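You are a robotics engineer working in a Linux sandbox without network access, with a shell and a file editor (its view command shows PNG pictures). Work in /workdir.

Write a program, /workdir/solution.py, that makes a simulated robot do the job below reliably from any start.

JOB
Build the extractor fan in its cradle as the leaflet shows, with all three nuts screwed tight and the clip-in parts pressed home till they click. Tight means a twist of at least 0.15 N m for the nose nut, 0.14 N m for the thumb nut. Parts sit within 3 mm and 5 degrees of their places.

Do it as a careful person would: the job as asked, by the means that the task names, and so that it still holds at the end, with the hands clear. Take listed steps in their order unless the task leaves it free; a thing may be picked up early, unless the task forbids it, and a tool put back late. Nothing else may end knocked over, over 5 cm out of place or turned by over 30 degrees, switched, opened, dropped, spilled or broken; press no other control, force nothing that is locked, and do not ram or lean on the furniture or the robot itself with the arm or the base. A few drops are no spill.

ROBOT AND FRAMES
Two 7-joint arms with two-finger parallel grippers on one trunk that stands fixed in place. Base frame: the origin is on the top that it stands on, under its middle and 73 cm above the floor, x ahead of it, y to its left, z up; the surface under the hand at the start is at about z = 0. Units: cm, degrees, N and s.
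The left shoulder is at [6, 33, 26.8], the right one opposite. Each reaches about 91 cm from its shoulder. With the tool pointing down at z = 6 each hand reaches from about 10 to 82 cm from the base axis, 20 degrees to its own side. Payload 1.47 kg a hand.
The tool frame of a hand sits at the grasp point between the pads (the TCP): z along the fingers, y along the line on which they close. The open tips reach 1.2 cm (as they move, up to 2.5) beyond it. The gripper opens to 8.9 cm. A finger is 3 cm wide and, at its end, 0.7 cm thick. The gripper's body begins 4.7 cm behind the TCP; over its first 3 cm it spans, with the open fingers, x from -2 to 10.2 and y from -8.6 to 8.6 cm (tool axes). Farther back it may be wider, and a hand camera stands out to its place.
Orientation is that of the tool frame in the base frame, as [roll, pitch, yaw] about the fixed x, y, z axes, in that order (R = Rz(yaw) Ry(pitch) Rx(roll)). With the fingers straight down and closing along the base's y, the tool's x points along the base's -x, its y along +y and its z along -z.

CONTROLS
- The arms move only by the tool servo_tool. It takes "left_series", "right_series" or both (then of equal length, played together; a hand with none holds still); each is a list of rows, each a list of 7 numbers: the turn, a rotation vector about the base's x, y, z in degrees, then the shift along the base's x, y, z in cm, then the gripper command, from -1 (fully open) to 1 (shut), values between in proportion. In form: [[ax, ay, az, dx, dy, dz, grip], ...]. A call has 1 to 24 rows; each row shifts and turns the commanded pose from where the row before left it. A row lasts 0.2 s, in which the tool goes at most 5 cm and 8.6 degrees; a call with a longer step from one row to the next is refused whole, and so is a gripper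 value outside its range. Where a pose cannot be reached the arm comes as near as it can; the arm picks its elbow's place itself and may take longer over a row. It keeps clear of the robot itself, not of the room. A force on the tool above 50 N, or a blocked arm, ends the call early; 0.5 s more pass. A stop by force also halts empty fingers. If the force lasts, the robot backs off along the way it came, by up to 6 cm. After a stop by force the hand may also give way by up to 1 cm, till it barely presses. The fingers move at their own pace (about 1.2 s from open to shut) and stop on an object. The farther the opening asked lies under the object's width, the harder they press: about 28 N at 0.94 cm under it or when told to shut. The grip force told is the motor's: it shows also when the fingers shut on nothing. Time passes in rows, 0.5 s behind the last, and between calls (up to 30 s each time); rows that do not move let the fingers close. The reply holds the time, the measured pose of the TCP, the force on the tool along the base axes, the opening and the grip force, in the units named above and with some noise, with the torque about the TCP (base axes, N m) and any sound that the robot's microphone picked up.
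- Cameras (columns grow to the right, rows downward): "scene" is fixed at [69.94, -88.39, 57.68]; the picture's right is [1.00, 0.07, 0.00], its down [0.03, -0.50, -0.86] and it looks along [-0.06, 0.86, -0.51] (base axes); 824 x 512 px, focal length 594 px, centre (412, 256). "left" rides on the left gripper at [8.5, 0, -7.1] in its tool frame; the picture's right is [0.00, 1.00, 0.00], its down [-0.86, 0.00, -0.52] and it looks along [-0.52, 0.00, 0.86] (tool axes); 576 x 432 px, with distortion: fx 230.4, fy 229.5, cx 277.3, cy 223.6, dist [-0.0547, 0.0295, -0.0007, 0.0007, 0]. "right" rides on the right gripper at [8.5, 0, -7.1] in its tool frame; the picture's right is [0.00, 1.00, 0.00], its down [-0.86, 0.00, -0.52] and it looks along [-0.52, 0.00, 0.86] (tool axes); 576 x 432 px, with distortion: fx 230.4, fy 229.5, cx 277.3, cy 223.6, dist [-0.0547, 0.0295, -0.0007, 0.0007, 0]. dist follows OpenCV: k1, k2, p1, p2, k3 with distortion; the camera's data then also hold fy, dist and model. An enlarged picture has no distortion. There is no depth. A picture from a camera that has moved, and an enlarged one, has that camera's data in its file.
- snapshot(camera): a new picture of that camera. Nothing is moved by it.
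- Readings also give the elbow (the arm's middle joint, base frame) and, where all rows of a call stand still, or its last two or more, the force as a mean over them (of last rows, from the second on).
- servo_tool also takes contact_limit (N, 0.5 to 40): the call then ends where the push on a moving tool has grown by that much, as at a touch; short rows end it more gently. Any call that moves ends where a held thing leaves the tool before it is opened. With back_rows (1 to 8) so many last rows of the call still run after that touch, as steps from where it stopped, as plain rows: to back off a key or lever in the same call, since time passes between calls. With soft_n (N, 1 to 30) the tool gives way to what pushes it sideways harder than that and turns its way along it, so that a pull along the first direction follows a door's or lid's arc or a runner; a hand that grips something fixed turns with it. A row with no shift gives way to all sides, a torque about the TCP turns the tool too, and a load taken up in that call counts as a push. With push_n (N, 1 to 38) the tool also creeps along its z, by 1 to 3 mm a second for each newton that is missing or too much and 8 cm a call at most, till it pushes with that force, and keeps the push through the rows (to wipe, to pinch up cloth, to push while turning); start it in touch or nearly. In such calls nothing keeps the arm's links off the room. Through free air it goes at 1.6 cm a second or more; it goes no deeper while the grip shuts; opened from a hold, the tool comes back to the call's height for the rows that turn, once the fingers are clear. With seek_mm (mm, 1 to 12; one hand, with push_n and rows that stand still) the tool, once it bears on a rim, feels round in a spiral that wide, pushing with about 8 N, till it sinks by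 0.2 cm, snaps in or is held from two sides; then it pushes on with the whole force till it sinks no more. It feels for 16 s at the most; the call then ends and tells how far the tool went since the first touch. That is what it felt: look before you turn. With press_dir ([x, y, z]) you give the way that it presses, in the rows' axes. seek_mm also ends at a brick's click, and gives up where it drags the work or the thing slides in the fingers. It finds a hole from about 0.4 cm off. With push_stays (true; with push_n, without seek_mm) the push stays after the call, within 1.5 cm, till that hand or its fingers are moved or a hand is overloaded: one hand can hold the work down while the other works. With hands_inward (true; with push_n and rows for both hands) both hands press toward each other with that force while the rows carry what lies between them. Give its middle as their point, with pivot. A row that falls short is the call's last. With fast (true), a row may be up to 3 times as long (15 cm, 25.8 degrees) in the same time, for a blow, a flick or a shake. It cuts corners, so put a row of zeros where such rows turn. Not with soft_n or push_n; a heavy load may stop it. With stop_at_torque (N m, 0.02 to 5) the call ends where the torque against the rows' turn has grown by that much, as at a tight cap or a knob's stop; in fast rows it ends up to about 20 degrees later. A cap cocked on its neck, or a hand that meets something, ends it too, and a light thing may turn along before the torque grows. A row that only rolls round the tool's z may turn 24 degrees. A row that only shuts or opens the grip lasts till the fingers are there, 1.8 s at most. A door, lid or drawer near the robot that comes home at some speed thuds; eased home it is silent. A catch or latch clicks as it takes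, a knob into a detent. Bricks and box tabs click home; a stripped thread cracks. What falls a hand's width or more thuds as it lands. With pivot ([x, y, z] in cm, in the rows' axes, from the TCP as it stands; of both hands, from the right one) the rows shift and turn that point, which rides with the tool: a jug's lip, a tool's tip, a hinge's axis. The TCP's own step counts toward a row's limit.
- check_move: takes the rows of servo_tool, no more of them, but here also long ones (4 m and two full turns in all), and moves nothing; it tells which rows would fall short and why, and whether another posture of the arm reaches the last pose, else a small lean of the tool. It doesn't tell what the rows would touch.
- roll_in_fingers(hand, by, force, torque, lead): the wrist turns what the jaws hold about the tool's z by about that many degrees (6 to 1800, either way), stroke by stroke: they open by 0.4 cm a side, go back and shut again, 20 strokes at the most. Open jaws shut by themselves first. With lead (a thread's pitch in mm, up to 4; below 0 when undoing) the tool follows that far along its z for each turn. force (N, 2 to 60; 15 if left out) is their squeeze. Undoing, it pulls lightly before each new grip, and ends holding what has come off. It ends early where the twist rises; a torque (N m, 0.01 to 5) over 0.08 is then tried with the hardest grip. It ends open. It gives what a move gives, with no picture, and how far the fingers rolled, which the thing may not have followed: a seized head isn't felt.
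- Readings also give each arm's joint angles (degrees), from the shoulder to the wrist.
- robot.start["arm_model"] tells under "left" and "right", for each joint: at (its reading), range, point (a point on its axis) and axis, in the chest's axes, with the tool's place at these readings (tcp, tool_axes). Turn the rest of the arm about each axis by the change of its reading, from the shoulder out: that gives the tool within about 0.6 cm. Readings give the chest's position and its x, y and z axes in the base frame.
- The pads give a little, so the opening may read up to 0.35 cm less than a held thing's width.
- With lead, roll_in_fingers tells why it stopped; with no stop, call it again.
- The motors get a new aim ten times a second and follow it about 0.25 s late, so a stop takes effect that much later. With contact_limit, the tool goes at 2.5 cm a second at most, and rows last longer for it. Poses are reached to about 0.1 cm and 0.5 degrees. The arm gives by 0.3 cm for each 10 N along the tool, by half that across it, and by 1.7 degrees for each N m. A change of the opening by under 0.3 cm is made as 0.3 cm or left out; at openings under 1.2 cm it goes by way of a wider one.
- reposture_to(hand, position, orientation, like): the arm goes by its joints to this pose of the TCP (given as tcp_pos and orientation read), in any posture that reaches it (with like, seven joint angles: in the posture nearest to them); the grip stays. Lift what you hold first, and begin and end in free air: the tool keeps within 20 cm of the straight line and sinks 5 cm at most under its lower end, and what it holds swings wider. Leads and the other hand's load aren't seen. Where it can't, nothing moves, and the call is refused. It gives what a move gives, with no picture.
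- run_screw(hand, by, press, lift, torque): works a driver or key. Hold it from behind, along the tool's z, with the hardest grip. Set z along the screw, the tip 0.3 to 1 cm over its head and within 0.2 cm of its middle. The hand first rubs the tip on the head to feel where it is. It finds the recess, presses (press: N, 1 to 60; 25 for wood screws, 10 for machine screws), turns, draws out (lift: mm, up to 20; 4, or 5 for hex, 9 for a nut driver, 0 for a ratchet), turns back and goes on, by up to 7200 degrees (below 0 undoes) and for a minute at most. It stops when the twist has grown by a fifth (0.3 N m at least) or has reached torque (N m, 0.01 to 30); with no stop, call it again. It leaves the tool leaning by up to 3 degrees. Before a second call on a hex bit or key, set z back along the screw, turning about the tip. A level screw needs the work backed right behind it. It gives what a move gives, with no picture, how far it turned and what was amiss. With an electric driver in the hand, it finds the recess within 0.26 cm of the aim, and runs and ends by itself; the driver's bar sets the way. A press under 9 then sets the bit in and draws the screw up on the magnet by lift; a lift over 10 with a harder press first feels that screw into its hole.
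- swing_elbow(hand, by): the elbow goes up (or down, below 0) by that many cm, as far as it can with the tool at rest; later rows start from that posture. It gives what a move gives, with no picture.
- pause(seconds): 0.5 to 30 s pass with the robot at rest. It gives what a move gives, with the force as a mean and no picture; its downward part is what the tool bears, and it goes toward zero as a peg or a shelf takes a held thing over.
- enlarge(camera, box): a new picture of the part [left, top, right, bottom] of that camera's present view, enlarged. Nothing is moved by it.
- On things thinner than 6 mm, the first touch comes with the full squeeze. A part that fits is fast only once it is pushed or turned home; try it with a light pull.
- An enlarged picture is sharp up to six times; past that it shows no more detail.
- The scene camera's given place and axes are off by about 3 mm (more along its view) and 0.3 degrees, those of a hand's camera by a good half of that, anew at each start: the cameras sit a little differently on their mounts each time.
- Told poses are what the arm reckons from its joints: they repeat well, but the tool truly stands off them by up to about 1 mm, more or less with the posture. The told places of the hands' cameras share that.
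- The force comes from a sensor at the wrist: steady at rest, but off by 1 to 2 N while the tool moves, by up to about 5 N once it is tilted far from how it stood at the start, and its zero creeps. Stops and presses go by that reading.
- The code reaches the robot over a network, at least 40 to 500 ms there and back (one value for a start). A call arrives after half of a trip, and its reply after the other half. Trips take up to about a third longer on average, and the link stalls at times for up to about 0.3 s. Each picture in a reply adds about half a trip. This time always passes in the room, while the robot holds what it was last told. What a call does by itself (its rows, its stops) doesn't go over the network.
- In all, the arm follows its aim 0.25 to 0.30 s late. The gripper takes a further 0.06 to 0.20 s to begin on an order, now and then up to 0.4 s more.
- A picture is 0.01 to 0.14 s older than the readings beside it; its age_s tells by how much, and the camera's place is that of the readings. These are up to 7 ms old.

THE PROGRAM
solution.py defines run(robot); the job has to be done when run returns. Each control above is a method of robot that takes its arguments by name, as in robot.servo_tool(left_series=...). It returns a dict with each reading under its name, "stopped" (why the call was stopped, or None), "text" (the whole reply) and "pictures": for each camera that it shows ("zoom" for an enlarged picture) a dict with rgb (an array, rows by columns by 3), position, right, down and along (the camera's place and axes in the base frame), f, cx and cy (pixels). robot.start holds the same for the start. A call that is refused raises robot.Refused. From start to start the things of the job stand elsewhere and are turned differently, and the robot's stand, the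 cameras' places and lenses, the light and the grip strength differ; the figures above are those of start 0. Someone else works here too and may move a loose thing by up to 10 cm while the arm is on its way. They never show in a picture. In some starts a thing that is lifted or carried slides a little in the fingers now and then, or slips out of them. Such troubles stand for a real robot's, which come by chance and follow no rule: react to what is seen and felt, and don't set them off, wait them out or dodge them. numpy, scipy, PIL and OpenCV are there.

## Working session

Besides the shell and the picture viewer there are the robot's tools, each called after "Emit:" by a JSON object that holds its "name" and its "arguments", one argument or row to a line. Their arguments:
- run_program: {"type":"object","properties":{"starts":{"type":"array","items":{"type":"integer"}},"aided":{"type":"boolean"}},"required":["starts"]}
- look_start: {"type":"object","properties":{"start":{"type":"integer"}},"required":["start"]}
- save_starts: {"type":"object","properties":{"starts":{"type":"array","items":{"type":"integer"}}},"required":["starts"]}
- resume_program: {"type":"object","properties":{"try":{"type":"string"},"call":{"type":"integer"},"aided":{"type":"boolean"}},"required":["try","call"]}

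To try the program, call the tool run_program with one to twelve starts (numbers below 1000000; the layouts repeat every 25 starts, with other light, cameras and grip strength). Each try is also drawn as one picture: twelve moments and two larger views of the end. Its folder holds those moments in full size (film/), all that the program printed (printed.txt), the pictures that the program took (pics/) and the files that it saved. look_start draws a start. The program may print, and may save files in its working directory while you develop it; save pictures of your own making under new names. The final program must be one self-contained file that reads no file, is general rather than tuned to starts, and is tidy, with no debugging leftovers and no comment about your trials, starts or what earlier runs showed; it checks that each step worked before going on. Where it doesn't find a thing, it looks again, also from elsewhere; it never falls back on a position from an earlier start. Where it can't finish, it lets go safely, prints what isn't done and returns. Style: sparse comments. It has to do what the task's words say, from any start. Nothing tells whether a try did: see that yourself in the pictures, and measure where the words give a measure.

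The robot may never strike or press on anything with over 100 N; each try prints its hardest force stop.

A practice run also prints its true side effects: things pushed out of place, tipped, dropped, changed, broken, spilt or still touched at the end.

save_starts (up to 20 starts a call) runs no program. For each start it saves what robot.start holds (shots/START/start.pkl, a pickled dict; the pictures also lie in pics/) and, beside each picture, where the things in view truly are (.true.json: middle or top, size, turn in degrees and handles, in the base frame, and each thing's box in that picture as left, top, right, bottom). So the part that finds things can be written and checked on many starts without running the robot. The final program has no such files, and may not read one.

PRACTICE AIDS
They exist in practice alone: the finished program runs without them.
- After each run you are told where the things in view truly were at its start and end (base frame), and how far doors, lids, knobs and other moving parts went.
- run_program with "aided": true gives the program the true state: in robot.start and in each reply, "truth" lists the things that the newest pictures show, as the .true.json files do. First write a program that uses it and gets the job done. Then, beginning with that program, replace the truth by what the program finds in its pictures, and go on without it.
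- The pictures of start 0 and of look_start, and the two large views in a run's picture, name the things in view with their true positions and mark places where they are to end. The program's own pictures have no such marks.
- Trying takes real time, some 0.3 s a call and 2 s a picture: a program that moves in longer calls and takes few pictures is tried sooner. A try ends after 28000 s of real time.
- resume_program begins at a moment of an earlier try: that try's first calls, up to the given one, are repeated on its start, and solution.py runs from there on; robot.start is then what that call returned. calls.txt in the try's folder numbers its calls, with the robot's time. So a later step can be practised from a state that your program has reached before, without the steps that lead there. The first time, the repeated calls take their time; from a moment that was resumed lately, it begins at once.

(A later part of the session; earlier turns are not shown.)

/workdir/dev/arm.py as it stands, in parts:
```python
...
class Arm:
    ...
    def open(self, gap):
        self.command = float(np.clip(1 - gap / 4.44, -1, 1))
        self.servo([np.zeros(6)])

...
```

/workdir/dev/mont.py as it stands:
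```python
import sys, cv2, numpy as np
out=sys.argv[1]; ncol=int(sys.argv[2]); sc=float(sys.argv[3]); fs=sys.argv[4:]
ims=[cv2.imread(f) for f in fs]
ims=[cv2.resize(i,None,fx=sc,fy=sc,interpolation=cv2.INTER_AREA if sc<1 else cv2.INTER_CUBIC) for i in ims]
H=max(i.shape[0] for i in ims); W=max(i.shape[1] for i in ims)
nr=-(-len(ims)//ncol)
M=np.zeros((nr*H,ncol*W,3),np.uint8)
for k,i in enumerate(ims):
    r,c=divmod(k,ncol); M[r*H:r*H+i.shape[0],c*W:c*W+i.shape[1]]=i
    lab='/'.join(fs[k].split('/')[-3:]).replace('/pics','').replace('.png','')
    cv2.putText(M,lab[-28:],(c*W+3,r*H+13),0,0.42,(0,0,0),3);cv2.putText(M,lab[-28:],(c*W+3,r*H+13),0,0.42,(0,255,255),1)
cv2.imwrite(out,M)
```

Emit:
{"name": "run_program", "arguments": {
  "starts": [13,14,19,22],
  "aided": true
}}

```text
start 13: the program ran to its end; ended at 803 s after 517 calls; force stops 0; side effects: none; picture: runs/041_start13/film.png
truly, at the start (base frame, cm): fan motor middle [68.7, 14.7, 4.9], turned -43.0 degrees; impeller middle [36.3, 19.7, 2.4], turned -177.0 degrees; front frame middle [47.3, -29.5, 3.4], turned 90.0 degrees; motor hood middle [53.4, 11.9, 2.2], turned -30.0 degrees; nose nut middle [70.4, 8.4, 1.6], turned -86.0 degrees; terminal block middle [40.0, -16.9, 2.0], turned 111.0 degrees; capacitor middle [58.0, -18.3, 2.1], turned 141.0 degrees; timer module middle [63.1, -40.6, 1.8], turned -149.0 degrees; wiring cover middle [66.6, -29.0, 3.0], turned 68.0 degrees; pilot lens middle [68.0, -41.2, 2.0], turned 139.0 degrees; thumb nut middle [46.1, 17.5, 2.1], turned 36.0 degrees; thumb nut middle [56.6, 20.9, 2.1], turned -3.0 degrees; grille slat middle [63.7, 26.1, 1.7], turned 80.0 degrees; grille slat middle [59.0, 30.5, 1.7], turned -81.0 degrees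; grille slat middle [53.3, 27.5, 2.0], turned 90.0 degrees; grille slat middle [48.8, 27.5, 2.0], turned 90.0 degrees
truly, at the end (base frame, cm): fan motor middle [55.3, -7.5, 5.6], turned 1.0 degrees; impeller middle [55.2, -7.6, 6.9], turned 121.0 degrees; front frame middle [46.2, -40.3, 3.4], turned 90.0 degrees; motor hood middle [55.3, -7.5, 4.3], turned 180.0 degrees; nose nut middle [55.3, -7.5, 9.2], turned -134.0 degrees; terminal block middle [40.0, -16.9, 2.0], turned 111.0 degrees; capacitor middle [44.7, -7.5, 8.6], turned 21.0 degrees; timer module middle [44.7, -3.1, 8.6], turned -90.0 degrees; wiring cover middle [66.6, -29.0, 3.0], turned 68.0 degrees; pilot lens middle [68.0, -41.2, 2.0], turned 139.0 degrees; thumb nut middle [46.1, 17.5, 2.1], turned 36.0 degrees; thumb nut middle [56.6, 20.9, 2.1], turned -3.0 degrees; grille slat middle [63.7, 26.1, 1.7], turned 80.0 degrees; grille slat middle [59.0, 30.5, 1.7], turned -81.0 degrees; grille slat middle [53.3, 27.5, 2.0], turned 90.0 degrees; grille slat middle [48.8, 27.5, 2.0], turned 90.0 degrees
Stopped: the terminal block is not where it was. Not fitted: terminal block, wiring cover, front frame, thumb nut, thumb nut, pilot lens, slat, slat, slat, slat, slat

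start 14: the program ran to its end; ended at 1666 s after 999 calls; force stops 0; side effects: none; picture: runs/041_start14/film.png
truly, at the start (base frame, cm): fan motor middle [54.8, 8.0, 4.9], turned 90.0 degrees; impeller middle [43.8, 11.5, 2.6], turned 90.0 degrees; front frame middle [47.3, -29.5, 3.4], turned 90.0 degrees; motor hood middle [52.9, 15.8, 2.2], turned -179.0 degrees; nose nut middle [70.5, -8.7, 1.5], turned 18.0 degrees; terminal block middle [43.2, -40.7, 2.0], turned 35.0 degrees; capacitor middle [36.1, -32.5, 1.4], turned -176.0 degrees; timer module middle [59.7, -40.9, 1.8], turned 66.0 degrees; wiring cover middle [68.0, -29.1, 3.0], turned -109.0 degrees; pilot lens middle [51.0, -44.0, 2.0], turned -123.0 degrees; thumb nut middle [60.2, 12.7, 2.1], turned -43.0 degrees; thumb nut middle [63.3, 17.2, 2.1], turned 90.0 degrees; grille slat middle [62.3, 27.5, 2.0], turned 90.0 degrees; grille slat middle [57.8, 27.5, 2.0], turned 90.0 degrees; grille slat middle [53.3, 27.5, 2.0], turned 90.0 degrees; grille slat middle [48.8, 27.5, 2.0], turned 90.0 degrees
truly, at the end (base frame, cm): fan motor middle [55.3, -7.6, 5.6], turned 1.0 degrees; impeller middle [55.2, -7.6, 6.9], turned 18.0 degrees; front frame middle [55.3, -7.6, 9.3], turned -90.0 degrees; motor hood middle [55.3, -7.6, 4.3], turned 0.0 degrees; nose nut middle [55.3, -7.6, 9.2], turned -22.0 degrees; capacitor middle [44.7, -7.6, 8.6], turned 24.0 degrees; timer module middle [44.7, -3.2, 8.6], turned -90.0 degrees; wiring cover middle [44.7, -7.6, 8.9], turned 90.0 degrees; pilot lens middle [44.7, -7.6, 11.0], turned -90.0 degrees; thumb nut middle [48.3, -0.7, 12.4], turned -87.0 degrees; thumb nut middle [62.3, -14.5, 12.4], turned 110.0 degrees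; grille slat middle [50.3, -7.6, 11.6], turned -90.0 degrees; grille slat middle [52.8, -7.6, 11.6], turned -90.0 degrees; grille slat middle [55.3, -7.6, 11.6], turned -90.0 degrees; grille slat middle [57.8, -7.6, 11.6], turned -90.0 degrees; grille slat middle [60.3, -7.6, 11.6], turned -90.0 degrees

start 19: the program ran to its end; ended at 2109 s after 1134 calls; force stops 0; side effects: none; picture: runs/041_start19/film.png
truly, at the start (base frame, cm): fan motor middle [60.0, 6.3, 4.9], turned -107.0 degrees; impeller middle [36.8, 20.6, 2.5], turned 10.0 degrees; front frame middle [47.3, -29.5, 3.4], turned 90.0 degrees; motor hood middle [56.0, 14.5, 2.2], turned 20.0 degrees; nose nut middle [66.6, 23.9, 2.2], turned -180.0 degrees; terminal block middle [40.5, -41.8, 2.0], turned -25.0 degrees; capacitor middle [34.6, -33.3, 0.9], turned 118.0 degrees; timer module middle [70.0, -42.9, 1.5], turned 144.0 degrees; wiring cover middle [65.0, -32.7, 3.0], turned 147.0 degrees; pilot lens middle [49.4, -41.3, 2.0], turned 109.0 degrees; thumb nut middle [63.3, 12.0, 2.1], turned 90.0 degrees; thumb nut middle [63.3, 17.2, 2.1], turned 90.0 degrees; grille slat middle [62.3, 27.5, 2.0], turned 90.0 degrees; grille slat middle [57.8, 27.5, 2.0], turned 90.0 degrees; grille slat middle [53.3, 27.5, 2.0], turned 90.0 degrees; grille slat middle [50.5, 28.1, 1.7], turned 95.0 degrees
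truly, at the end (base frame, cm): fan motor middle [55.4, -7.6, 5.6], turned 91.0 degrees; impeller middle [55.3, -7.6, 6.9], turned -33.0 degrees; front frame middle [55.4, -7.5, 9.3], turned -90.0 degrees; motor hood middle [55.4, -7.6, 4.3], turned -90.0 degrees; nose nut middle [55.4, -7.6, 9.2], turned 139.0 degrees; wiring cover middle [44.8, -7.6, 8.9], turned 90.0 degrees; pilot lens middle [44.8, -7.6, 11.0], turned 139.0 degrees; thumb nut middle [62.4, -14.5, 12.4], turned -111.0 degrees; thumb nut middle [48.4, -0.7, 12.4], turned 49.0 degrees; grille slat middle [52.9, -7.5, 11.6], turned -90.0 degrees; grille slat middle [55.4, -7.5, 11.6], turned -90.0 degrees; grille slat middle [57.9, -7.5, 11.6], turned -90.0 degrees; grille slat middle [49.9, 2.5, 1.7], turned 180.0 degrees; grille slat middle [60.4, -7.5, 11.6], turned -90.0 degrees; small yellow t-shirt middle [24.3, -47.9, 2.8], its own corners (two of the hem, then the upper outer ends) [[30.6, -49.7, 0.2], [27.7, -41.0, 0.2], [24.7, -38.3, 0.1], [28.7, -56.1, 0.1]], the middle of its top edge [14.3, -45.8, 0.2], 20% lying open
Stopped: no hand gets at the slat. Not fitted: slat

start 22: the program ran to its end; ended at 1160 s after 715 calls; force stops 0; side effects: none; picture: runs/041_start22/film.png
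truly, at the start (base frame, cm): fan motor middle [72.2, 22.0, 4.1], turned -77.0 degrees; impeller middle [46.4, 9.8, 2.6], turned -134.0 degrees; front frame middle [47.3, -29.5, 3.4], turned 90.0 degrees; motor hood middle [58.1, 14.4, 2.2], turned -86.0 degrees; nose nut middle [70.9, -13.3, 1.5], turned 80.0 degrees; terminal block middle [34.8, -37.9, 1.1], turned 72.0 degrees; capacitor middle [55.1, -19.0, 2.1], turned 93.0 degrees; timer module middle [40.2, -42.2, 1.8], turned 83.0 degrees; wiring cover middle [65.5, -34.0, 3.0], turned -24.0 degrees; pilot lens middle [44.8, -42.5, 2.0], turned 38.0 degrees; thumb nut middle [52.6, 19.3, 2.1], turned -99.0 degrees; thumb nut middle [63.3, 17.2, 2.1], turned 90.0 degrees; grille slat middle [62.3, 27.5, 2.0], turned 90.0 degrees; grille slat middle [57.8, 27.5, 2.0], turned 90.0 degrees; grille slat middle [55.0, 28.7, 1.7], turned -86.0 degrees; grille slat middle [48.8, 27.5, 2.0], turned 90.0 degrees
truly, at the end (base frame, cm): fan motor middle [55.3, -7.6, 5.6], turned -179.0 degrees; impeller middle [55.3, -7.6, 6.9], turned 173.0 degrees; front frame middle [47.3, -29.5, 3.4], turned 90.0 degrees; motor hood middle [55.3, -7.6, 4.3], turned 180.0 degrees; nose nut middle [55.3, -7.6, 9.2], turned -90.0 degrees; terminal block middle [34.8, -37.9, 1.1], turned 72.0 degrees; capacitor middle [44.5, -7.2, 8.8], turned 16.0 degrees; timer module middle [44.7, -3.1, 8.6], turned -89.0 degrees; wiring cover middle [65.5, -34.0, 3.0], turned -24.0 degrees; pilot lens middle [49.4, -46.5, 2.0], turned 37.0 degrees; thumb nut middle [52.6, 19.3, 2.1], turned -99.0 degrees; thumb nut middle [63.3, 17.2, 2.1], turned 90.0 degrees; grille slat middle [62.3, 27.5, 2.0], turned 90.0 degrees; grille slat middle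 [57.8, 27.5, 2.0], turned 90.0 degrees; grille slat middle [55.0, 28.7, 1.7], turned -86.0 degrees; grille slat middle [48.8, 27.5, 2.0], turned 90.0 degrees
Stopped: reposture_to was refused: it found no way there; nothing moved. Not fitted: capacitor, terminal block, wiring cover, front frame, thumb nut, thumb nut, pilot lens, slat, slat, slat, slat, slat
```

```bash
cd /workdir; echo ---13; sed -n '/== step 5/,$p' runs/041_start13/log.txt | cut -c1-220 | grep -v pushed; echo ---22;  sed -n '/== step 5/,$p' runs/041_start22/log.txt | cut -c1-220 | grep -v pushed
```

```text
---13
== step 5 capacitor call 344 t=562
  confirm capacitor 0.87 1 [ 57.13 -19.26   2.09] [ 90.    0.  141.5] [ 0.01 -0.02  0.01]
  top 1
t=571 front frame right slack 0.6 lean 0 -> [ 46.14 -40.49   1.19] [ 0.   0.  -0.1]
  confirm front frame 0.96 1 [ 47.25 -29.58   1.2 ] [ 0.  -0.1 -0.2] [-0.06 -0.06 -0.03]
  took front frame right 1.8 1.8
  hold 0.95 [-0.03 -0.   -0.  ] [-0.1 -0.   0. ] | slid 0.95 [-0.02 -0.01 -0.04] [-0. -0.  0.]
  down [ 0.03  0.04 -0.01]
  confirm front frame 0.96 1 [ 46.18 -40.4    1.21] [-0.  -0.1  0. ] [0.01 0.02 0.03]
t=594 capacitor right slack 0.6 lean 15 -> [49.26  8.73  2.09] [  90.     0.  -128.5]
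  confirm capacitor 0.83 1 [ 57.08 -19.23   2.09] [ 90.   0. 141.] [-0.05  0.03  0.  ]
  top 1
  took capacitor right 2.84 3.04
  hold 0.84 [ 0.02 -0.09  0.  ] [ 0.1 -0.  -0.4] | slid 0.67 [-0.07 -0.07  0.14] [ 0.2 -2.1 -0.2]
  down [-0.03  0.04 -0.01]
  confirm capacitor 0.89 1 [49.21  8.76  2.09] [  90.     0.3 -128.3] [-0.02 -0.02 -0.01]
  top 1
t=624 capacitor right slack 0.6 lean 35 -> [55.29 10.48  1.19] [ 0.   0.  81.4]
  confirm capacitor 0.89 1 [49.19  8.73  2.08] [  90.     0.3 -128.1] [-0.02 -0.02 -0.01]
  top 1
  took capacitor right 1.76 1.8
  hold 0.91 [ 0.1  -0.02  0.  ] [-0.1  0.1 -0.3] | slid 0.85 [ 0.18 -0.02 -0.08] [-0.4  0.2 -0.2]
  down [ 0.   -0.01 -0.04]
  confirm capacitor 0.91 1 [55.3  10.45  1.18] [-0.   0.  81.3] [ 0.01 -0.02 -0.  ]
  top 1
t=647 capacitor left slack 0.6 lean 0 -> None
  confirm capacitor 0.94 0.84 [55.34 10.47  1.18] [ 0.   0.  81.3] [ 0.04  0.02 -0.  ]
  top 1
  took capacitor left 1.76 1.8
  hold 0.86 [-0.03  0.1   0.  ] [-0. -0. -0.] | slid 0.83 [-0.    0.1  -0.03] [ 0.  -0.3 -0. ]
  base 0.93 [-0.06 -0.07  0.01] [ 0.    0.05 -0.14]
  lowered 0.59 of 0.8 [-0.   -0.01] [0.5 0.2 0.3] [0.01 0.12 0.  ]
    ['heard: snap']
  relaxed [44.68 -7.57 10.79] [ 2.5 -2.6 -2.6]
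  verify 0.91 [ 0.02  0.02 -0.  ] [-0.3  0.6 -0. ] TRUE [44.7, -7.5, 8.6] yaw 21.0 tilt 0
== step 6 terminal block call 434 t=694
  confirm terminal block 0.84 1 [ 38.98 -17.33   1.99] [ 90.   -0.  110.8] [ 0.08  0.   -0.01]
  top 0
t=703 terminal block right slack 0.6 lean 0 -> [ 42.1  -24.3    1.99] [90.  -0.  80.8]
  confirm terminal block 0.59 0.25 [ 38.87 -17.34   1.99] [ 90.   -0.  111.3] [-0.11 -0.01 -0.  ]
TROUBLE the terminal block is not where it was
found terminal block  0.79 [ 38.89 -17.34   2.01] [ 90.    0.  110.6]
  confirm terminal block 0.85 1 [ 38.99 -17.3    1.98] [ 90.   -0.  110.6] [ 0.1   0.04 -0.03]
  top 0
t=721 terminal block right slack 0.6 lean 0 -> [ 42.1  -24.3    1.99] [90.  -0.  80.6]
  confirm terminal block 0.58 0.25 [ 38.87 -17.33   1.99] [ 90.   -0.  111.8] [-0.13 -0.03  0.01]
TROUBLE the terminal block is not where it was
found terminal block  0.8 [ 38.89 -17.35   1.99] [ 90.  -0. 111.]
  confirm terminal block 0.85 1 [ 38.97 -17.29   1.97] [ 90.   -0.  110.8] [ 0.08  0.07 -0.02]
  top 0
t=740 terminal block right slack 0.6 lean 0 -> [ 42.1  -24.3    1.99] [90.  -0.  80.8]
  confirm terminal block 0.6 0.25 [ 38.89 -17.33   1.99] [ 90.   -0.  111.3] [-0.09 -0.04  0.01]
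TROUBLE the terminal block is not where it was
found terminal block  0.82 [ 38.87 -17.35   2.01] [ 90.  -0. 111.]
  confirm terminal block 0.86 1 [ 38.96 -17.31   1.97] [ 90.   -0.  110.8] [ 0.09  0.04 -0.04]
  top 0
t=757 terminal block right slack 0.6 lean 0 -> [ 42.1  -24.3    1.99] [90.  -0.  80.8]
  confirm terminal block 0.62 0.25 [ 38.9  -17.31   1.99] [ 90.   -0.  111.5] [-0.06  0.    0.01]
TROUBLE the terminal block is not where it was
found terminal block  0.78 [ 38.89 -17.35   1.99] [ 90.    0.  111.2]
  confirm terminal block 0.85 1 [ 38.96 -17.28   1.98] [ 90.   -0.  110.9] [ 0.07  0.07 -0.01]
  top 0
t=776 terminal block right slack 0.6 lean 0 -> [ 42.1  -24.3    1.99] [90.  -0.  80.9]
  confirm terminal block 0.61 0.25 [ 38.88 -17.33   1.99] [ 90.   -0.  111.4] [-0.08 -0.04  0.01]
TROUBLE the terminal block is not where it was
found terminal block  0.82 [ 38.89 -17.36   2.  ] [ 90.    0.  111.1]
  confirm terminal block 0.86 1 [ 38.97 -17.29   1.97] [ 90.   -0.  110.7] [ 0.08  0.07 -0.03]
  top 0
t=792 terminal block right slack 0.6 lean 0 -> [ 42.1  -24.3    1.99] [90.  -0.  80.7]
  confirm terminal block 0.59 0.25 [ 38.89 -17.33   1.99] [ 90.   -0.  111.5] [-0.09 -0.04  0.01]
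TROUBLE the terminal block is not where it was
---22
== step 5 capacitor call 382 t=614
  confirm capacitor 0.91 1 [ 53.8  -19.09   2.14] [90.  -0.1 92.7] [0.02 0.02 0.01]
  top 2
t=624 capacitor right slack 0.6 lean 0 -> [49.33  9.86  2.1 ] [  90.    -0.1 -117.3]
  confirm capacitor 0.89 1 [ 53.78 -19.08   2.1 ] [90.  -0.1 93. ] [-0.02  0.   -0.04]
  top 1
  took capacitor right 2.48 2.5
  hold 0.85 [0.07 0.07 0.  ] [ 0.  0. -0.] | slid 0.87 [-0.    0.08  0.08] [-0.1  0.1 -0.1]
  down [-0.08  0.01 -0.  ]
  confirm capacitor 0.9 1 [49.26  9.86  2.1 ] [  90.     0.1 -117.1] [ 0.01 -0.02 -0.  ]
  top 1
t=660 capacitor right slack 0.6 lean 35 -> [53.22  9.45  1.2 ] [ 0.   0.  62.8]
  confirm capacitor 0.9 1 [49.25  9.88  2.09] [  90.     0.1 -117.1] [-0.01  0.02 -0.01]
  top 1
  took capacitor right 1.76 1.8
  hold 0.84 [ 0.11 -0.04  0.  ] [0.1 0.1 0.1] | slid 0.83 [ 0.18 -0.04 -0.07] [0.3 0.3 0. ]
  down [-0.01 -0.03  0.06]
  confirm capacitor 0.91 1 [53.26  9.37  1.2 ] [-0.  0. 63.] [ 0.06 -0.05 -0.  ]
  top 1
t=686 capacitor left slack 0.6 lean 0 -> None
  confirm capacitor 0.93 1 [53.2   9.42  1.19] [ 0.  0. 63.] [-0.06  0.05 -0.  ]
  top 1
  took capacitor left 1.76 1.8
  hold 0.67 [0.27 0.09 0.  ] [ 0.  -0.1  0. ] | slid 0.89 [0.   0.13 0.34] [-0.1  0.4  0. ]
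  base 0.92 [-0.07 -0.03  0.01] [-0.01  0.02  0.11]
  lowered 0.66 of 0.8 [-0.01 -0.14] [-0.2  0.   0.6] [ 0.09 -0.14  0.01]
  relaxed [44.45 -7.09 10.77] [ 0.6 -0.9  0.8]
  verify 0.45 [ 0.06  0.03 -0.01] [ 0.5 -1.   0. ] TRUE [44.4, -7.2, 8.8] yaw 16.0 tilt 31
  pressing [ 0.09 -0.06  0.52]
  relaxed [44.4  -7.5  12.79] [ 0.3 -0.1  0. ]
  verify 0.46 [0.07 0.04 0.03] [ 1.8 -2.  -0. ] TRUE [44.4, -7.2, 8.8] yaw 16.0 tilt 31
  pressing [ 0.09 -0.05  0.5 ]
  relaxed [44.57 -7.44 12.75] [-0.2  0.1 -0.3]
  relaxed [44.71 -7.52 11.22] [ 0.   0.1 -0.2]
  verify 0.46 [0.08 0.05 0.01] [ 1.7 -2.   0. ] TRUE [44.4, -7.2, 8.8] yaw 16.0 tilt 31
  pressing [-0.   -0.07  0.52]
  relaxed [44.55 -7.53 12.77] [ 0.   0.1 -0.2]
  verify 0.46 [0.1  0.06 0.01] [ 1.7 -0.9 -0. ] TRUE [44.4, -7.2, 8.8] yaw 17.0 tilt 34
  pressing [ 0.06 -0.    0.5 ]
  relaxed [44.43 -7.58 12.73] [0.1 0.2 0. ]
  relaxed [44.73 -7.55 11.26] [ 0.1 -0.6  0.6]
  verify 0.41 [0.08 0.06 0.01] [ 2.  -0.4 -0. ] TRUE [44.5, -7.2, 8.8] yaw 16.0 tilt 31
TROUBLE the capacitor does not sit in its place
found capacitor  0.14 [58.24  3.16  1.2 ] [-0. -0. -0.]
found capacitor on fan 0.0 [43.28 -6.08  8.01] [75.9 24.6 35.5]
found capacitor  0.63 [ 31.54 -44.29   0.9 ] [90.   0.  18.5]
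  confirm capacitor 0.34 1 [ 31.59 -44.29   0.88] [90.   0.  18.8] [ 0.05 -0.   -0.03]
TROUBLE the capacitor is not where it was
found capacitor  0.56 [ 30.95 -46.11   0.9 ] [90.   0.1 97.4]
  confirm capacitor 0.19 1 [ 30.89 -46.09   0.9 ] [90.   0.1 96.4] [-0.06  0.02 -0.  ]
TROUBLE the capacitor is not where it was
found capacitor  0.57 [ 31.75 -44.01   0.9 ] [90.   0.   2.3]
  confirm capacitor 0.32 1 [ 31.82 -44.08   0.96] [90.   0.  -3.1] [ 0.07 -0.07  0.05]
TROUBLE the capacitor is not where it was
found capacitor  0.55 [ 31.75 -44.03   0.9 ] [90.  12.   1.2]
found capacitor on fan 0.0 [43.3  -6.12  8.15] [79.3 24.6 39.2]
found capacitor  0.41 [ 31.91 -45.27   0.9 ] [90.  -0.  35.8]
found capacitor on fan 0.0 [43.88 -6.    7.25] [66.1 -0.6 26.4]
refused [ 13.43 -36.46  33.  ] [164.5  21.6 114.2] 11 0 reposture_to was refused: it found no way there; nothing moved
refused [ 13.43 -36.46  33.  ] [164.5  21.6 114.2] 3 0 reposture_to was refused: it found no way there; nothing moved
refused [ 13.43 -36.46  33.  ] [164.5  21.6 114.2] 1 0 reposture_to was refused: it found no way there; nothing moved
refused [ 13.43 -36.46  33.  ] [164.5  21.6 114.2] 0 0 reposture_to was refused: it found no way there; nothing moved
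TROUBLE reposture_to was refused: it found no way there; nothing moved
found capacitor  0.6 [ 30.6 -45.5   0.9] [ 90.  -11.6  73.4]
refused [ 18.83 -39.4   24.  ] [-146.9  -33.1  -59.6] 11 0 reposture_to was refused: it found no way there; nothing moved
refused [ 18.83 -39.4   24.  ] [-146.9  -33.1  -59.6] 3 0 reposture_to was refused: it found no way there; nothing moved
refused [ 18.83 -39.4   24.  ] [-146.9  -33.1  -59.6] 1 0 reposture_to was refused: it found no way there; nothing moved
TROUBLE reposture_to was refused: it found no way there; nothing moved
```

```bash
cd /workdir && echo ---19; sed -n '/== step 16/,$p' runs/041_start19/log.txt | cut -c1-220 | grep -v pushed; grep -h "refused" runs/041*/log.txt | cut -c1-200
```

```text
---19
== step 16 slat call 989 t=1825
t=1825 slat left slack 0.6 lean 35 -> [47.51 28.44  7.68] [90.  -0.  95.6]
  confirm slat 0.92 1 [49.65 28.08  1.64] [91.2 90.  96.7] [-0.05  0.04 -0.04]
  took slat left 1.61 1.6
    stopped: servo_tool stopped in row 4 (left hand): the held thing left the tool; the commanded pose is now the measured one
    ['heard: thud']
TROUBLE the left arm was stopped on its way
found slat  0.85 [51.33 28.22  1.16] [-0.   0.  12.2]
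t=1852 slat left slack 0.6 lean 0 -> None
  confirm slat 0.95 1 [51.29 28.15  1.19] [ 0.   0.  12.2] [-0.04 -0.08  0.02]
  took slat left 0.92 0.9
  hold 0.67 [-0.  -0.1  0. ] [ 0.  -0.  -0.5] | slid 0.76 [ 0.   -0.08  0.6 ] [ 0.1 -2.2 -0.4]
  base 0.81 [ 0.12 -0.08 -0.  ] [-0.03 -0.02  0.46]
  lowered 0.04 of 0.7 [0.03 0.  ] [ 0.3 -0.3  0.6] [-0.07  0.1   0.  ]
   wiggled [50.48 -7.38 14.72] [-2.6  4.1 12.9] [-0.02  0.13 -0.01]
  relaxed [50.41 -7.31 14.77] [1.  0.  1.4]
  verify 0.83 [ 0.03  0.   -0.01] [ 1.1  1.4 -0. ] TRUE [50.4, -7.6, 12.0] yaw -90.0 tilt 177
  pressing [ 0.05 -0.04  0.39]
  relaxed [50.42 -7.46 15.22] [-0.3 -0.2 -0.1]
TROUBLE the slat has not clicked
t=1928 slat right slack 0.6 lean 0 -> [48.35 11.51  2.78] [180.   -0.    0.4]
  confirm slat 0.93 1 [50.48 -7.58 12.44] [174.8  -1.4  -0.1] [-0.03 -0.06  0.06]
  took slat right 0.92 0.9
  hold 0.83 [-0.    0.02 -0.  ] [ 0.  -0.1  0.2] | slid 0.9 [ 0.    0.02 -0.21] [0.  1.3 0.2]
    stopped: servo_tool stopped in row 1 (right hand): the held thing left the tool; the commanded pose is now the measured one
  down [0.   0.   0.65]
  confirm slat 0.94 1 [48.33 11.63  2.78] [-180.    -0.     0.2] [-0.02  0.12 -0.65]
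t=1965 slat left slack 0.6 lean 35 -> [49.04 11.92  7.68] [-90.   -0.  120.2]
  confirm slat 0.94 1 [48.22 11.65  2.78] [-180.     0.     0.9] [-0.11  0.01 -0.  ]
  took slat left 0.88 0.9
refused [50.33 12.66 12.32] [ 180.   -54.9 -149.8] 4 0 reposture_to was refused: it found no way there; nothing moved
  hold 0.79 [-0.   -0.12 -0.  ] [-0.1  0.1 -0.5] | slid 0.71 [-0.26 -0.12  0.28] [-0.1 -0.2 -0.3]
  down [ 0.06 -0.01 -0.1 ]
  confirm slat 0.88 1 [49.18 11.88  7.68] [-90.   -0.2 123.7] [ 0.09 -0.03 -0.  ]
t=2002 slat left slack 0.6 lean 35 -> [48.35 11.51  1.19] [  0.    0.  153.5]
  confirm slat 0.9 1 [49.09 11.86  7.68] [-90.    0.1 124.3] [-0.1  -0.02  0.  ]
  took slat left 0.92 0.9
  hold 0.85 [-0.   -0.13  0.  ] [ 0.1 -0.  -0.1] | slid 0.84 [-0.11 -0.13  0.1 ] [0.2 1.  0. ]
  down [ 0.02  0.03 -0.22]
  confirm slat 0.92 1 [48.37 11.53  1.19] [  0.    0.  153.7] [ 0.   -0.01  0.  ]
t=2039 slat left slack 0.6 lean 0 -> None
  confirm slat 0.94 1 [48.28 11.53  1.19] [ -0.   -0.  153.9] [-0.09 -0.   -0.  ]
  took slat left 0.92 0.9
    stopped: reposture_to stopped (left hand): the held thing left the tool; the commanded pose is now the measured one
    ['heard: thud']
TROUBLE the left arm was stopped on its way
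found slat  0.88 [49.99  1.65  1.87] [-179.4   56.8  -89. ]
  confirm slat 0.55 0.83 [47.77  1.61  1.91] [-177.    57.7  -87.9] [-2.22 -0.05  0.04]
TROUBLE the slat is not where it was
found slat  0.82 [49.96  1.8   1.64] [-177.4   90.   -86.9]
TROUBLE no hand gets at the slat
found slat  0.85 [49.94  1.86  1.64] [179.9  90.  -89.6]
TROUBLE no hand gets at the slat
refused [ 59.18 -48.01   7.3 ] [-180.    35.2  -88.7] 4 0 reposture_to was refused: it found no way there; nothing moved
refused [ 60.22 -47.79   7.19] [-180.    34.9 -113.5] 1 0 reposture_to was refused: it found no way there; nothing moved
refused [ 57.4  -46.92  12.  ] [-180.   -55.2   35. ] 3 0 reposture_to was refused: it found no way there; nothing moved
refused [50.33 12.66 12.32] [ 180.   -54.9 -149.8] 4 0 reposture_to was refused: it found no way there; nothing moved
refused [ 58.1  -46.52  12.  ] [ 180.    35.  -156.5] 1 1 reposture_to was refused: it found no way there; nothing moved
refused [ 13.43 -36.46  33.  ] [164.5  21.6 114.2] 11 0 reposture_to was refused: it found no way there; nothing moved
refused [ 13.43 -36.46  33.  ] [164.5  21.6 114.2] 3 0 reposture_to was refused: it found no way there; nothing moved
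refused [ 13.43 -36.46  33.  ] [164.5  21.6 114.2] 1 0 reposture_to was refused: it found no way there; nothing moved
refused [ 13.43 -36.46  33.  ] [164.5  21.6 114.2] 0 0 reposture_to was refused: it found no way there; nothing moved
TROUBLE reposture_to was refused: it found no way there; nothing moved
refused [ 18.83 -39.4   24.  ] [-146.9  -33.1  -59.6] 11 0 reposture_to was refused: it found no way there; nothing moved
refused [ 18.83 -39.4   24.  ] [-146.9  -33.1  -59.6] 3 0 reposture_to was refused: it found no way there; nothing moved
refused [ 18.83 -39.4   24.  ] [-146.9  -33.1  -59.6] 1 0 reposture_to was refused: it found no way there; nothing moved
TROUBLE reposture_to was refused: it found no way there; nothing moved
```

```bash
cd /workdir && for d in runs/024* runs/031* runs/032* runs/041*; do echo -n "$(basename $d | sed 's/_start/:/')=$(grep -c 'left the tool' $d/log.txt)/$(grep -c took $d/log.txt) "; done; echo; sed -n '/t=686/,/pressing/p' runs/041_start22/log.txt | cut -c1-150; ls runs/041_start22/k* | tail -9; ls runs/041_start13/pics | tail -4;  cd runs; python3 ../dev/mont.py /tmp/m.jpg 3 0.7 041_start13/pics/$(ls 041_start13/pics | grep png | tail -1) $(ls 041_start22/k*hold_cap* | tail -1) $(ls 041_start22/k*base* | tail -1) $(ls 041_start22/k*verify_cap* | head -1) $(ls 041_start22/k*verify_cap* | tail -1) 041_start19/pics/$(ls 041_start19/pics | grep png | tail -1)
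```

```text
024:25=0/8 024:26=0/35 024:27=0/10 024:28=0/23 024:29=1/12 024:30=0/8 024:31=0/10 024:32=1/10 024:33=0/26 024:34=0/10 024:35=0/24 024:36=0/11 031:13=0/9 031:14=2/10 031:15=0/13 031:16=0/9 031:17=0/10 031:18=1/27 031:19=0/27 031:20=1/29 031:21=0/25 031:22=1/28 031:23=1/8 031:24=0/26 032:13=0/32 032:14=0/10 032:15=0/26 032:16=0/23 032:17=0/22 032:18=2/29 032:19=1/27 032:20=0/29 032:21=0/28 032:22=2/39 032:23=0/27 032:24=0/27 041:13=0/13 041:14=2/27 041:19=5/33 041:22=0/13 
t=686 capacitor left slack 0.6 lean 0 -> None
  confirm capacitor 0.93 1 [53.2   9.42  1.19] [ 0.  0. 63.] [-0.06  0.05 -0.  ]
  top 1
  took capacitor left 1.76 1.8
  hold 0.67 [0.27 0.09 0.  ] [ 0.  -0.1  0. ] | slid 0.89 [0.   0.13 0.34] [-0.1  0.4  0. ]
  base 0.92 [-0.07 -0.03  0.01] [-0.01  0.02  0.11]
  lowered 0.66 of 0.8 [-0.01 -0.14] [-0.2  0.   0.6] [ 0.09 -0.14  0.01]
   pushed 12 [44.67 -7.63 11.84] [-1.7  1.7  8.3] [ 0.08 -0.08 -0.01]
   pushed 12 [44.67 -7.62 11.84] [-1.5  1.3 10.8] [ 0.07 -0.05 -0.01]
   pushed 26 [44.66 -7.6  11.81] [-1.   1.9 17.1] [ 0.03 -0.06  0.  ]
   pushed 26 [44.68 -7.54 11.77] [-1.1  1.9 21.7] [-0.02 -0.06  0.  ]
   pushed 26 [44.44 -7.1  10.75] [-0.6  4.9 12.2] [ 0.2  -0.16  0.05]
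   pushed 26 [44.45 -7.12 10.74] [-8.1 13.3 24.1] [0.31 0.06 0.  ]
   pushed 26 [44.47 -7.13 10.74] [-9.4 16.3 26.6] [ 0.38  0.1  -0.02]
  relaxed [44.45 -7.09 10.77] [ 0.6 -0.9  0.8]
  verify 0.45 [ 0.06  0.03 -0.01] [ 0.5 -1.   0. ] TRUE [44.4, -7.2, 8.8] yaw 16.0 tilt 31
  pressing [ 0.09 -0.06  0.52]
runs/041_start22/k023_hold_capacitor.jpg
runs/041_start22/k024_hold_capacitor.jpg
runs/041_start22/k025_hold_capacitor.jpg
runs/041_start22/k026_base_housing.jpg
runs/041_start22/k027_verify_capacitor.jpg
runs/041_start22/k028_verify_capacitor.jpg
runs/041_start22/k029_verify_capacitor.jpg
runs/041_start22/k030_verify_capacitor.jpg
runs/041_start22/k031_verify_capacitor.jpg
558_zoom.json
558_zoom.png
563_zoom.json
563_zoom.png
```

View /tmp/m.jpg

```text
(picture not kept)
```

```bash
cd /workdir && cat src/c_vision.py
```

```text
# ---------------------------------------------------------------- vision

# Ranges of (blueness, greenness, brightness) against the mat's colour in the same picture.
TONES = {
    'white': ((-0.58, -0.22), (-0.1, 0.1), (0.35, 9)),
    'dark': ((-0.58, -0.2), (-0.1, 0.1), (-9, 0.35)),
    'chrome': ((-0.72, -0.2), (-0.1, 0.12), (-0.2, 9)),
    'orange': ((-9, -1.05), (-0.2, 0.27), (-0.6, 9)),
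    'yellow': ((-9, -1.0), (0.27, 9), (-9, 9)),
    'red': ((-9, -0.6), (-9, -0.2), (-9, 9)),
    'green': ((-0.7, 9), (0.25, 9), (-9, 9)),
    'blue': ((0.17, 9), (-0.3, 0.08), (-9, 9)),
    'grey': ((-0.63, -0.25), (-0.1, 0.1), (-0.3, 9)),
}


def hues(rgb):
    r, g, b = np.moveaxis(np.log(rgb + 8), -1, 0)
    return np.stack([b - r, g - (r + b) / 2, (r + g + b) / 3], -1)


class View:
    """A picture, with the place of its camera and the blocks of the hand that stand in it."""

    def __init__(self, picture, hand=Blocks()):
        self.image = picture['rgb'].astype(np.float32)
        self.size = np.array(self.image.shape[1::-1])
        axes = np.array([picture[k] for k in ('right', 'down', 'along')], float).T
        self.cam = Pose(picture['position'], Rotation.from_matrix(axes).as_matrix())
        self.f = np.array([picture['f'], picture.get('fy') or picture['f']])
        self.centre = np.array([picture['cx'], picture['cy']]) - 0.5
        self.dist = picture.get('dist')
        self.hand = hand
        self.mat = np.array([0.45, 0.0, 4.5])
        pixels = hues(self.image[::6, ::6]).reshape(-1, 3)
        self.white = np.percentile(pixels[:, 2], 85)
        for _ in range(3):
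            alike = (np.abs(pixels - self.mat) < [0.17, 0.1, 1.0]).all(1)
            if alike.mean() > 0.03:
                self.mat = np.median(pixels[alike], 0)

    def project(self, points):
        q = self.cam.local(points)
        xy = q[..., :2] / np.maximum(q[..., 2:], 0.5)
        if self.dist is not None:
            k1, k2, p1, p2, _ = self.dist
            x, y = xy[..., 0], xy[..., 1]
            r2 = x * x + y * y
            g = 1 + k1 * r2 + k2 * r2 * r2
            xy = np.stack([x * g + 2 * p1 * x * y + p2 * (r2 + 2 * x * x),
                           y * g + 2 * p2 * x * y + p1 * (r2 + 2 * y * y)], -1)
        return xy * self.f + self.centre

    def pixel(self, point):
        return self.cam.local(point)[2] / self.f[0]

    def shows(self, points, others=Blocks()):
        uv = self.project(points)
        return ((uv > 4) & (uv < self.size - 5)).all(-1) & ~(self.hand + others).hide(self.cam.p, points)

    def colours(self, points):
        uv = np.atleast_3d(self.project(points).astype(np.float32).T).T
        return cv2.remap(self.image, uv, None, cv2.INTER_LINEAR, borderMode=cv2.BORDER_REPLICATE).reshape(points.shape)

    def tone(self, names, points):
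        """From 0 to 1: how well the picture's colour at these points fits one of the tones."""
        hue = hues(self.colours(points))
        if names == 'dull':
            return np.clip(2 * (self.white - hue[..., 2]), 0, 1)
        ranges = [np.transpose(TONES[name]) + self.mat for name in names.split()]
        depth = [(np.minimum(hue - low, high - hue) / [0.12, 0.08, 0.2]).min(-1) for low, high in ranges]
        return np.clip(np.max(depth, 0) + 0.5, 0, 1)

    def unexplained(self, points, known):
        """Which points of a map fall on picture that neither the hand nor a known thing covers."""
        mask = np.ones(self.image.shape[:2], np.uint8)
        for corners in (self.hand + known).grown(0.1).corners.reshape(-1, 8, 3):
            if self.cam.local(corners)[:, 2].min() > 1:
                cv2.fillConvexPoly(mask, cv2.convexHull(np.round(self.project(corners)).astype(np.int32)), 0)
        return cv2.remap(mask, self.project(points).astype(np.float32), None, cv2.INTER_NEAREST) > 0

    def profiles(self, shape, pose, reach, others):
        """Edge points in view, their normals, and the picture's contrast at distances s along those."""
        point, normal, along = shape.seen_from(pose.local(self.cam.p))
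        shown = self.shows(pose(point), others)
        P, N, T = pose(point[shown]), normal[shown] @ pose.R.T, along[shown] @ pose.R.T
        if len(P) < 4:
            return P[:0], N[:0], np.arange(5.0), np.zeros((0, 5)), 1.0
        pixel = self.pixel(P.mean(0))
        ds = max(0.6 * pixel, reach / 10)
        n = max(4, int(np.ceil(reach / ds))) + 2
        line = P[:, None] + N[:, None] * (np.arange(-n, n + 1) * ds)[:, None]
        colour = sum(self.colours(line + T[:, None] * k * pixel) for k in (-1.5, 0, 1.5)) / 3
        slope = length(colour[:, 3:] + colour[:, 2:-1] - colour[:, 1:-2] - colour[:, :-3])
        return P, N, (np.arange(2 * n - 2) - n + 1.5) * ds, slope / (colour.mean((1, 2))[:, None] + 25), pixel

    def edges(self, shape, pose, reach, others):
        """Edge points in view, their normals, how far along those the picture shows the edge, weight and match."""
        P, N, s, slope, pixel = self.profiles(shape, pose, reach, others)
        inner = slope[:, 1:-1]
        peak = (inner >= slope[:, 2:]) & (inner > slope[:, :-2])
        k = (np.minimum(inner, 0.5 + 0.1 * inner) * np.exp(-(s[1:-1] / s[-1]) ** 2) * peak).argmax(1)
        a, b, c = (slope[np.arange(len(P)), k + i] for i in range(3))
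        offset = s[k + 1] + (s[1] - s[0]) * np.clip(0.5 * (a - c) / np.minimum(a - 2 * b + c, -1e-6), -0.5, 0.5)
        clear = np.clip((b - 0.04) / 0.15, 0, 1) * peak.any(1)
        weight = clear / (1 + (offset / (0.4 * reach + 0.5 * pixel)) ** 2) ** 2 / (0.04 + pixel) ** 2
        return P, N, offset, weight, clear * np.exp(-0.5 * (offset / (0.03 + 0.5 * pixel + 0.15 * reach)) ** 2)


def belief(shift, tilt, R=EYE, lever=0 * Z):
    """Information matrix for a pose that is known to these spreads (cm, degrees) along the axes R, at the lever's end."""
    axes = np.kron(np.eye(2), R.T) @ np.block([[EYE, np.cross(EYE, lever).T], [0 * EYE, EYE]])
    return axes.T @ np.diag(np.r_[np.ones(3) * shift, np.radians(np.ones(3) * tilt)] ** -2.0) @ axes


def slide(shape, pose, views, reach, others=Blocks(), plane=EYE[:2]):
    """Tries all shifts within reach in a plane and takes the one that puts the most contrast under the edges."""
    steps = np.array([(a, b) for a, b in product(range(-10, 11), repeat=2) if a * a + b * b <= 104])
    shifts, votes = steps @ plane * reach / 10, 0
    for view in views:
        _, N, s, slope, _ = view.profiles(shape, pose, reach, others)
        k = np.clip(np.round((N @ shifts.T - s[0]) / (s[1] - s[0])), 0, len(s) - 1).astype(int)
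        votes = votes + np.take_along_axis(np.tanh(slope / 0.4), k, 1).sum(0)
    return pose.shifted(shifts[np.argmax(votes * (1 - 0.005 * length(steps)))])


def fit(shape, pose, views, reaches, prior, others=Blocks(), anchor=None):
    """Draws a shape's edges onto the edges in the pictures. Gives the pose and the share of its edges that match."""
    anchor = anchor or pose
    for reach in reaches:
        H, g, match = prior.copy(), prior @ pose.step_to(anchor), []
        for view in views:
            P, N, offset, weight, matching = view.edges(shape, pose, reach, others)
            J = np.c_[N, np.cross(P - pose.p, N)]
            # Blur and glare make a thing look a little larger or smaller; that must not pass for distance.
            swell = weight @ J / (weight.sum() + (0.01 + 0.5 * view.pixel(pose.p)) ** -2)
            H, g, match = H + ((J - swell).T * weight) @ J, g + ((J - swell).T * weight) @ offset, match + list(matching)
        pose = pose.nudged(np.linalg.solve(H, g))
    return pose, sum(match) / (len(match) + 5)


def best(fits):
    return max(fits, key=lambda f: f[1], default=(None, 0))


def fit_camera(pose, views, others):
    """From views of the housing with the hand turned different ways: its pose, and how the camera sits askew."""
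    told, skew = [view.cam for view in views], np.zeros(6)
    level = Pose([*pose.p[:2], PLATE_HEIGHT], turn(Z, pose.yaw))
    prior = block_diag(belief([1, 1, 0.01], [0.3, 0.3, 5]), belief(0.2, 0.2))
    pose = slide(HOUSING.shape, level, views, 1.2, others)
    for reach in (0.6, 0.6, 0.5, 0.4, 0.3, 0.3, 0.2, 0.12, 0.08, 0.08):
        H, g = prior.copy(), prior @ np.r_[pose.step_to(level), -skew]
        for view in views:
            P, N, offset, weight, _ = view.edges(HOUSING.shape, pose, reach, others)
            J = np.c_[N, np.cross(P - pose.p, N), -N @ view.cam.R, -np.cross(P - view.cam.p, N) @ view.cam.R]
            H, g = H + (J.T * weight) @ J, g + (J.T * weight) @ offset
        step = np.linalg.solve(H, g)
        pose, skew = pose.nudged(step[:6]), skew + step[6:]
        for view, cam in zip(views, told):
            view.cam = cam * Pose().nudged(skew)
    return pose, Pose().nudged(skew)


def marked_end(kind, pose, view, others):
    """1 where the screws, or the capacitor's print, show the pose's z to be the top, -1 the other way, 0 unseen."""
    hx, hy, hz = kind.handles[0][0].half[0]
    if kind is CAPACITOR:
        a, z = np.meshgrid(np.radians(np.arange(0, 360, 3)), np.arange(-0.6, 0.61, 0.03))
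        out = np.stack([np.cos(a), np.sin(a), 0 * a], -1)
        points = pose(hx * out + (hz + z)[..., None] * Z)
        seen = view.shows(points, others) & (((out @ pose.R.T) * unit(view.cam.p - points)).sum(-1) > 0.35)
        red = view.colours(points)[..., 0]
        ink = seen.all(0) & (red < 0.75 * np.percentile(red, 75, axis=0))
        offset = z[ink].mean() if ink.sum() > 15 else 0
        return int(np.sign(offset)) if abs(offset) > 0.1 else 0
    for end in (1, -1):
        face = pose(np.stack(np.broadcast_arrays(np.linspace(-0.85, 0.85, 41)[:, None] * hx,
                                                 np.linspace(-0.5, 0.5, 9) * hy, hz + end * hz), -1))
        if angle(view.cam.p - face[20, 4], end * pose.R[:, 2]) < 68 and view.shows(face, others).mean() > 0.8:
            blueness = hues(view.colours(face))[..., 0]
            screws = (blueness < np.percentile(blueness, 70) - 0.35).mean()
            return end if screws > 0.1 else -end if screws < 0.03 else 0
    return 0
```

```bash
cd /workdir && python3 - <<'EOF'
import glob,re,collections
S=collections.defaultdict(list);V=collections.defaultdict(list);C=collections.defaultdict(list)
for f in sorted(glob.glob('runs/0[34][12]_*/log.txt')):
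    k=None; last=0; mode='j'
    for l in open(f):
        m=re.match(r'== step \d+ (.*) call',l)
        if m:k=m[1]; last=0; mode='j'
        m=re.match(r'   pushed (\d+) \[.*?\] \[(.*?)\]',l)
        if m: last=float(m[2].split()[-1]); mode='P' if m[1]=='46' else 'j'
        if 'lowered' in l: last=0
        if 'snap' in l and 'heard' in l: S[k].append((last,mode))
        m=re.match(r'  verify (\S+)',l)
        if m: V[k].append(float(m[1]))
for k in V: print(k,'\n  snap after',' '.join(f'{a:.0f}{b if b=="P" else ""}' for a,b in sorted(S[k])),'\n  verify',sorted(V[k])[:14],len(V[k]))
EOF
```

```text
motor 
  snap after  
  verify [0.76, 0.77, 0.77, 0.77, 0.78, 0.78, 0.78, 0.78, 0.78, 0.78, 0.78, 0.79, 0.79, 0.79] 28
hood 
  snap after 11 11 11 11 12 12 12 14 15P 15 16 16 17 17 18P 19 20 21P 22 22 22 24P 24 24 24 24 25P 28P 
  verify [0.54, 0.89, 0.9, 0.9, 0.9, 0.91, 0.91, 0.91, 0.91, 0.91, 0.92, 0.92, 0.92, 0.92] 34
impeller 
  snap after  
  verify [0.77, 0.77, 0.78, 0.78, 0.78, 0.78, 0.8, 0.8, 0.8, 0.8, 0.81, 0.81, 0.81, 0.81] 28
nose nut 
  snap after  
  verify [0.62, 0.65, 0.65, 0.67, 0.68, 0.69, 0.69, 0.69, 0.7, 0.7, 0.7, 0.7, 0.71, 0.71] 28
timer module 
  snap after 11 11 11 12 12 12 12 12 12 15 15 15 16 17 17 18 19 19 19 20P 21 22P 22 24 24 24 
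  verify [0.46, 0.49, 0.49, 0.55, 0.64, 0.65, 0.67, 0.69, 0.76, 0.77, 0.88, 0.89, 0.9, 0.9] 29
capacitor 
  snap after 10 11 11 11 11 11 12 12 13 15 15 16 16 16 17 17 17 18 21 21 22 
  verify [0.41, 0.45, 0.46, 0.46, 0.46, 0.82, 0.85, 0.86, 0.87, 0.88, 0.88, 0.88, 0.88, 0.88] 26
terminal block 
  snap after 11 12 12 17 18 18 19 19 19 19 20 20 20 21 22P 23 23P 23 24P 29P 
  verify [0.28, 0.88, 0.89, 0.89, 0.9, 0.9, 0.9, 0.9, 0.9, 0.9, 0.91, 0.91, 0.91, 0.91] 24
wiring cover 
  snap after 8 11 11 13 13 13 13 13 17 18 18 18 19 20 20 21 22 22P 23 
  verify [0.75, 0.79, 0.8, 0.8, 0.83, 0.84, 0.84, 0.85, 0.86, 0.86, 0.86, 0.86, 0.86, 0.87] 20
front frame 
  snap after  
  verify [0.83, 0.85, 0.86, 0.86, 0.86, 0.87, 0.88, 0.88, 0.89, 0.89, 0.89, 0.89, 0.89, 0.9] 19
thumb nut 
  snap after  
  verify [0.77, 0.77, 0.78, 0.78, 0.79, 0.79, 0.79, 0.79, 0.79, 0.8, 0.8, 0.8, 0.8, 0.8] 38
pilot lens 
  snap after 2 4 5 5 6 6 7 8 10 10 10 10 11 11 12 12 12 12 18 26 
  verify [0.83, 0.83, 0.83, 0.84, 0.84, 0.84, 0.84, 0.85, 0.85, 0.85, 0.85, 0.86, 0.86, 0.86] 19
slat 
  snap after 0 0 0 0 0 0 0 1 1 2 2 2 2 2 2 3 3 3 3 4 4 4 4 4 4 4 4 4 4 4 4 4 5 5 5 5 5 5 5 5 5 6 6 6 6 6 7 7 7 7 7 7 7 7 8 8 8 8 8 8 8 8 8 9 9 9 9 9 10 10 10 10 10 10 10 10 11 11 11 11 11 11 11 11 11 11 12 12 12 12 
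  verify [0.43, 0.63, 0.64, 0.65, 0.66, 0.7, 0.73, 0.73, 0.74, 0.76, 0.78, 0.78, 0.79, 0.79] 194
```

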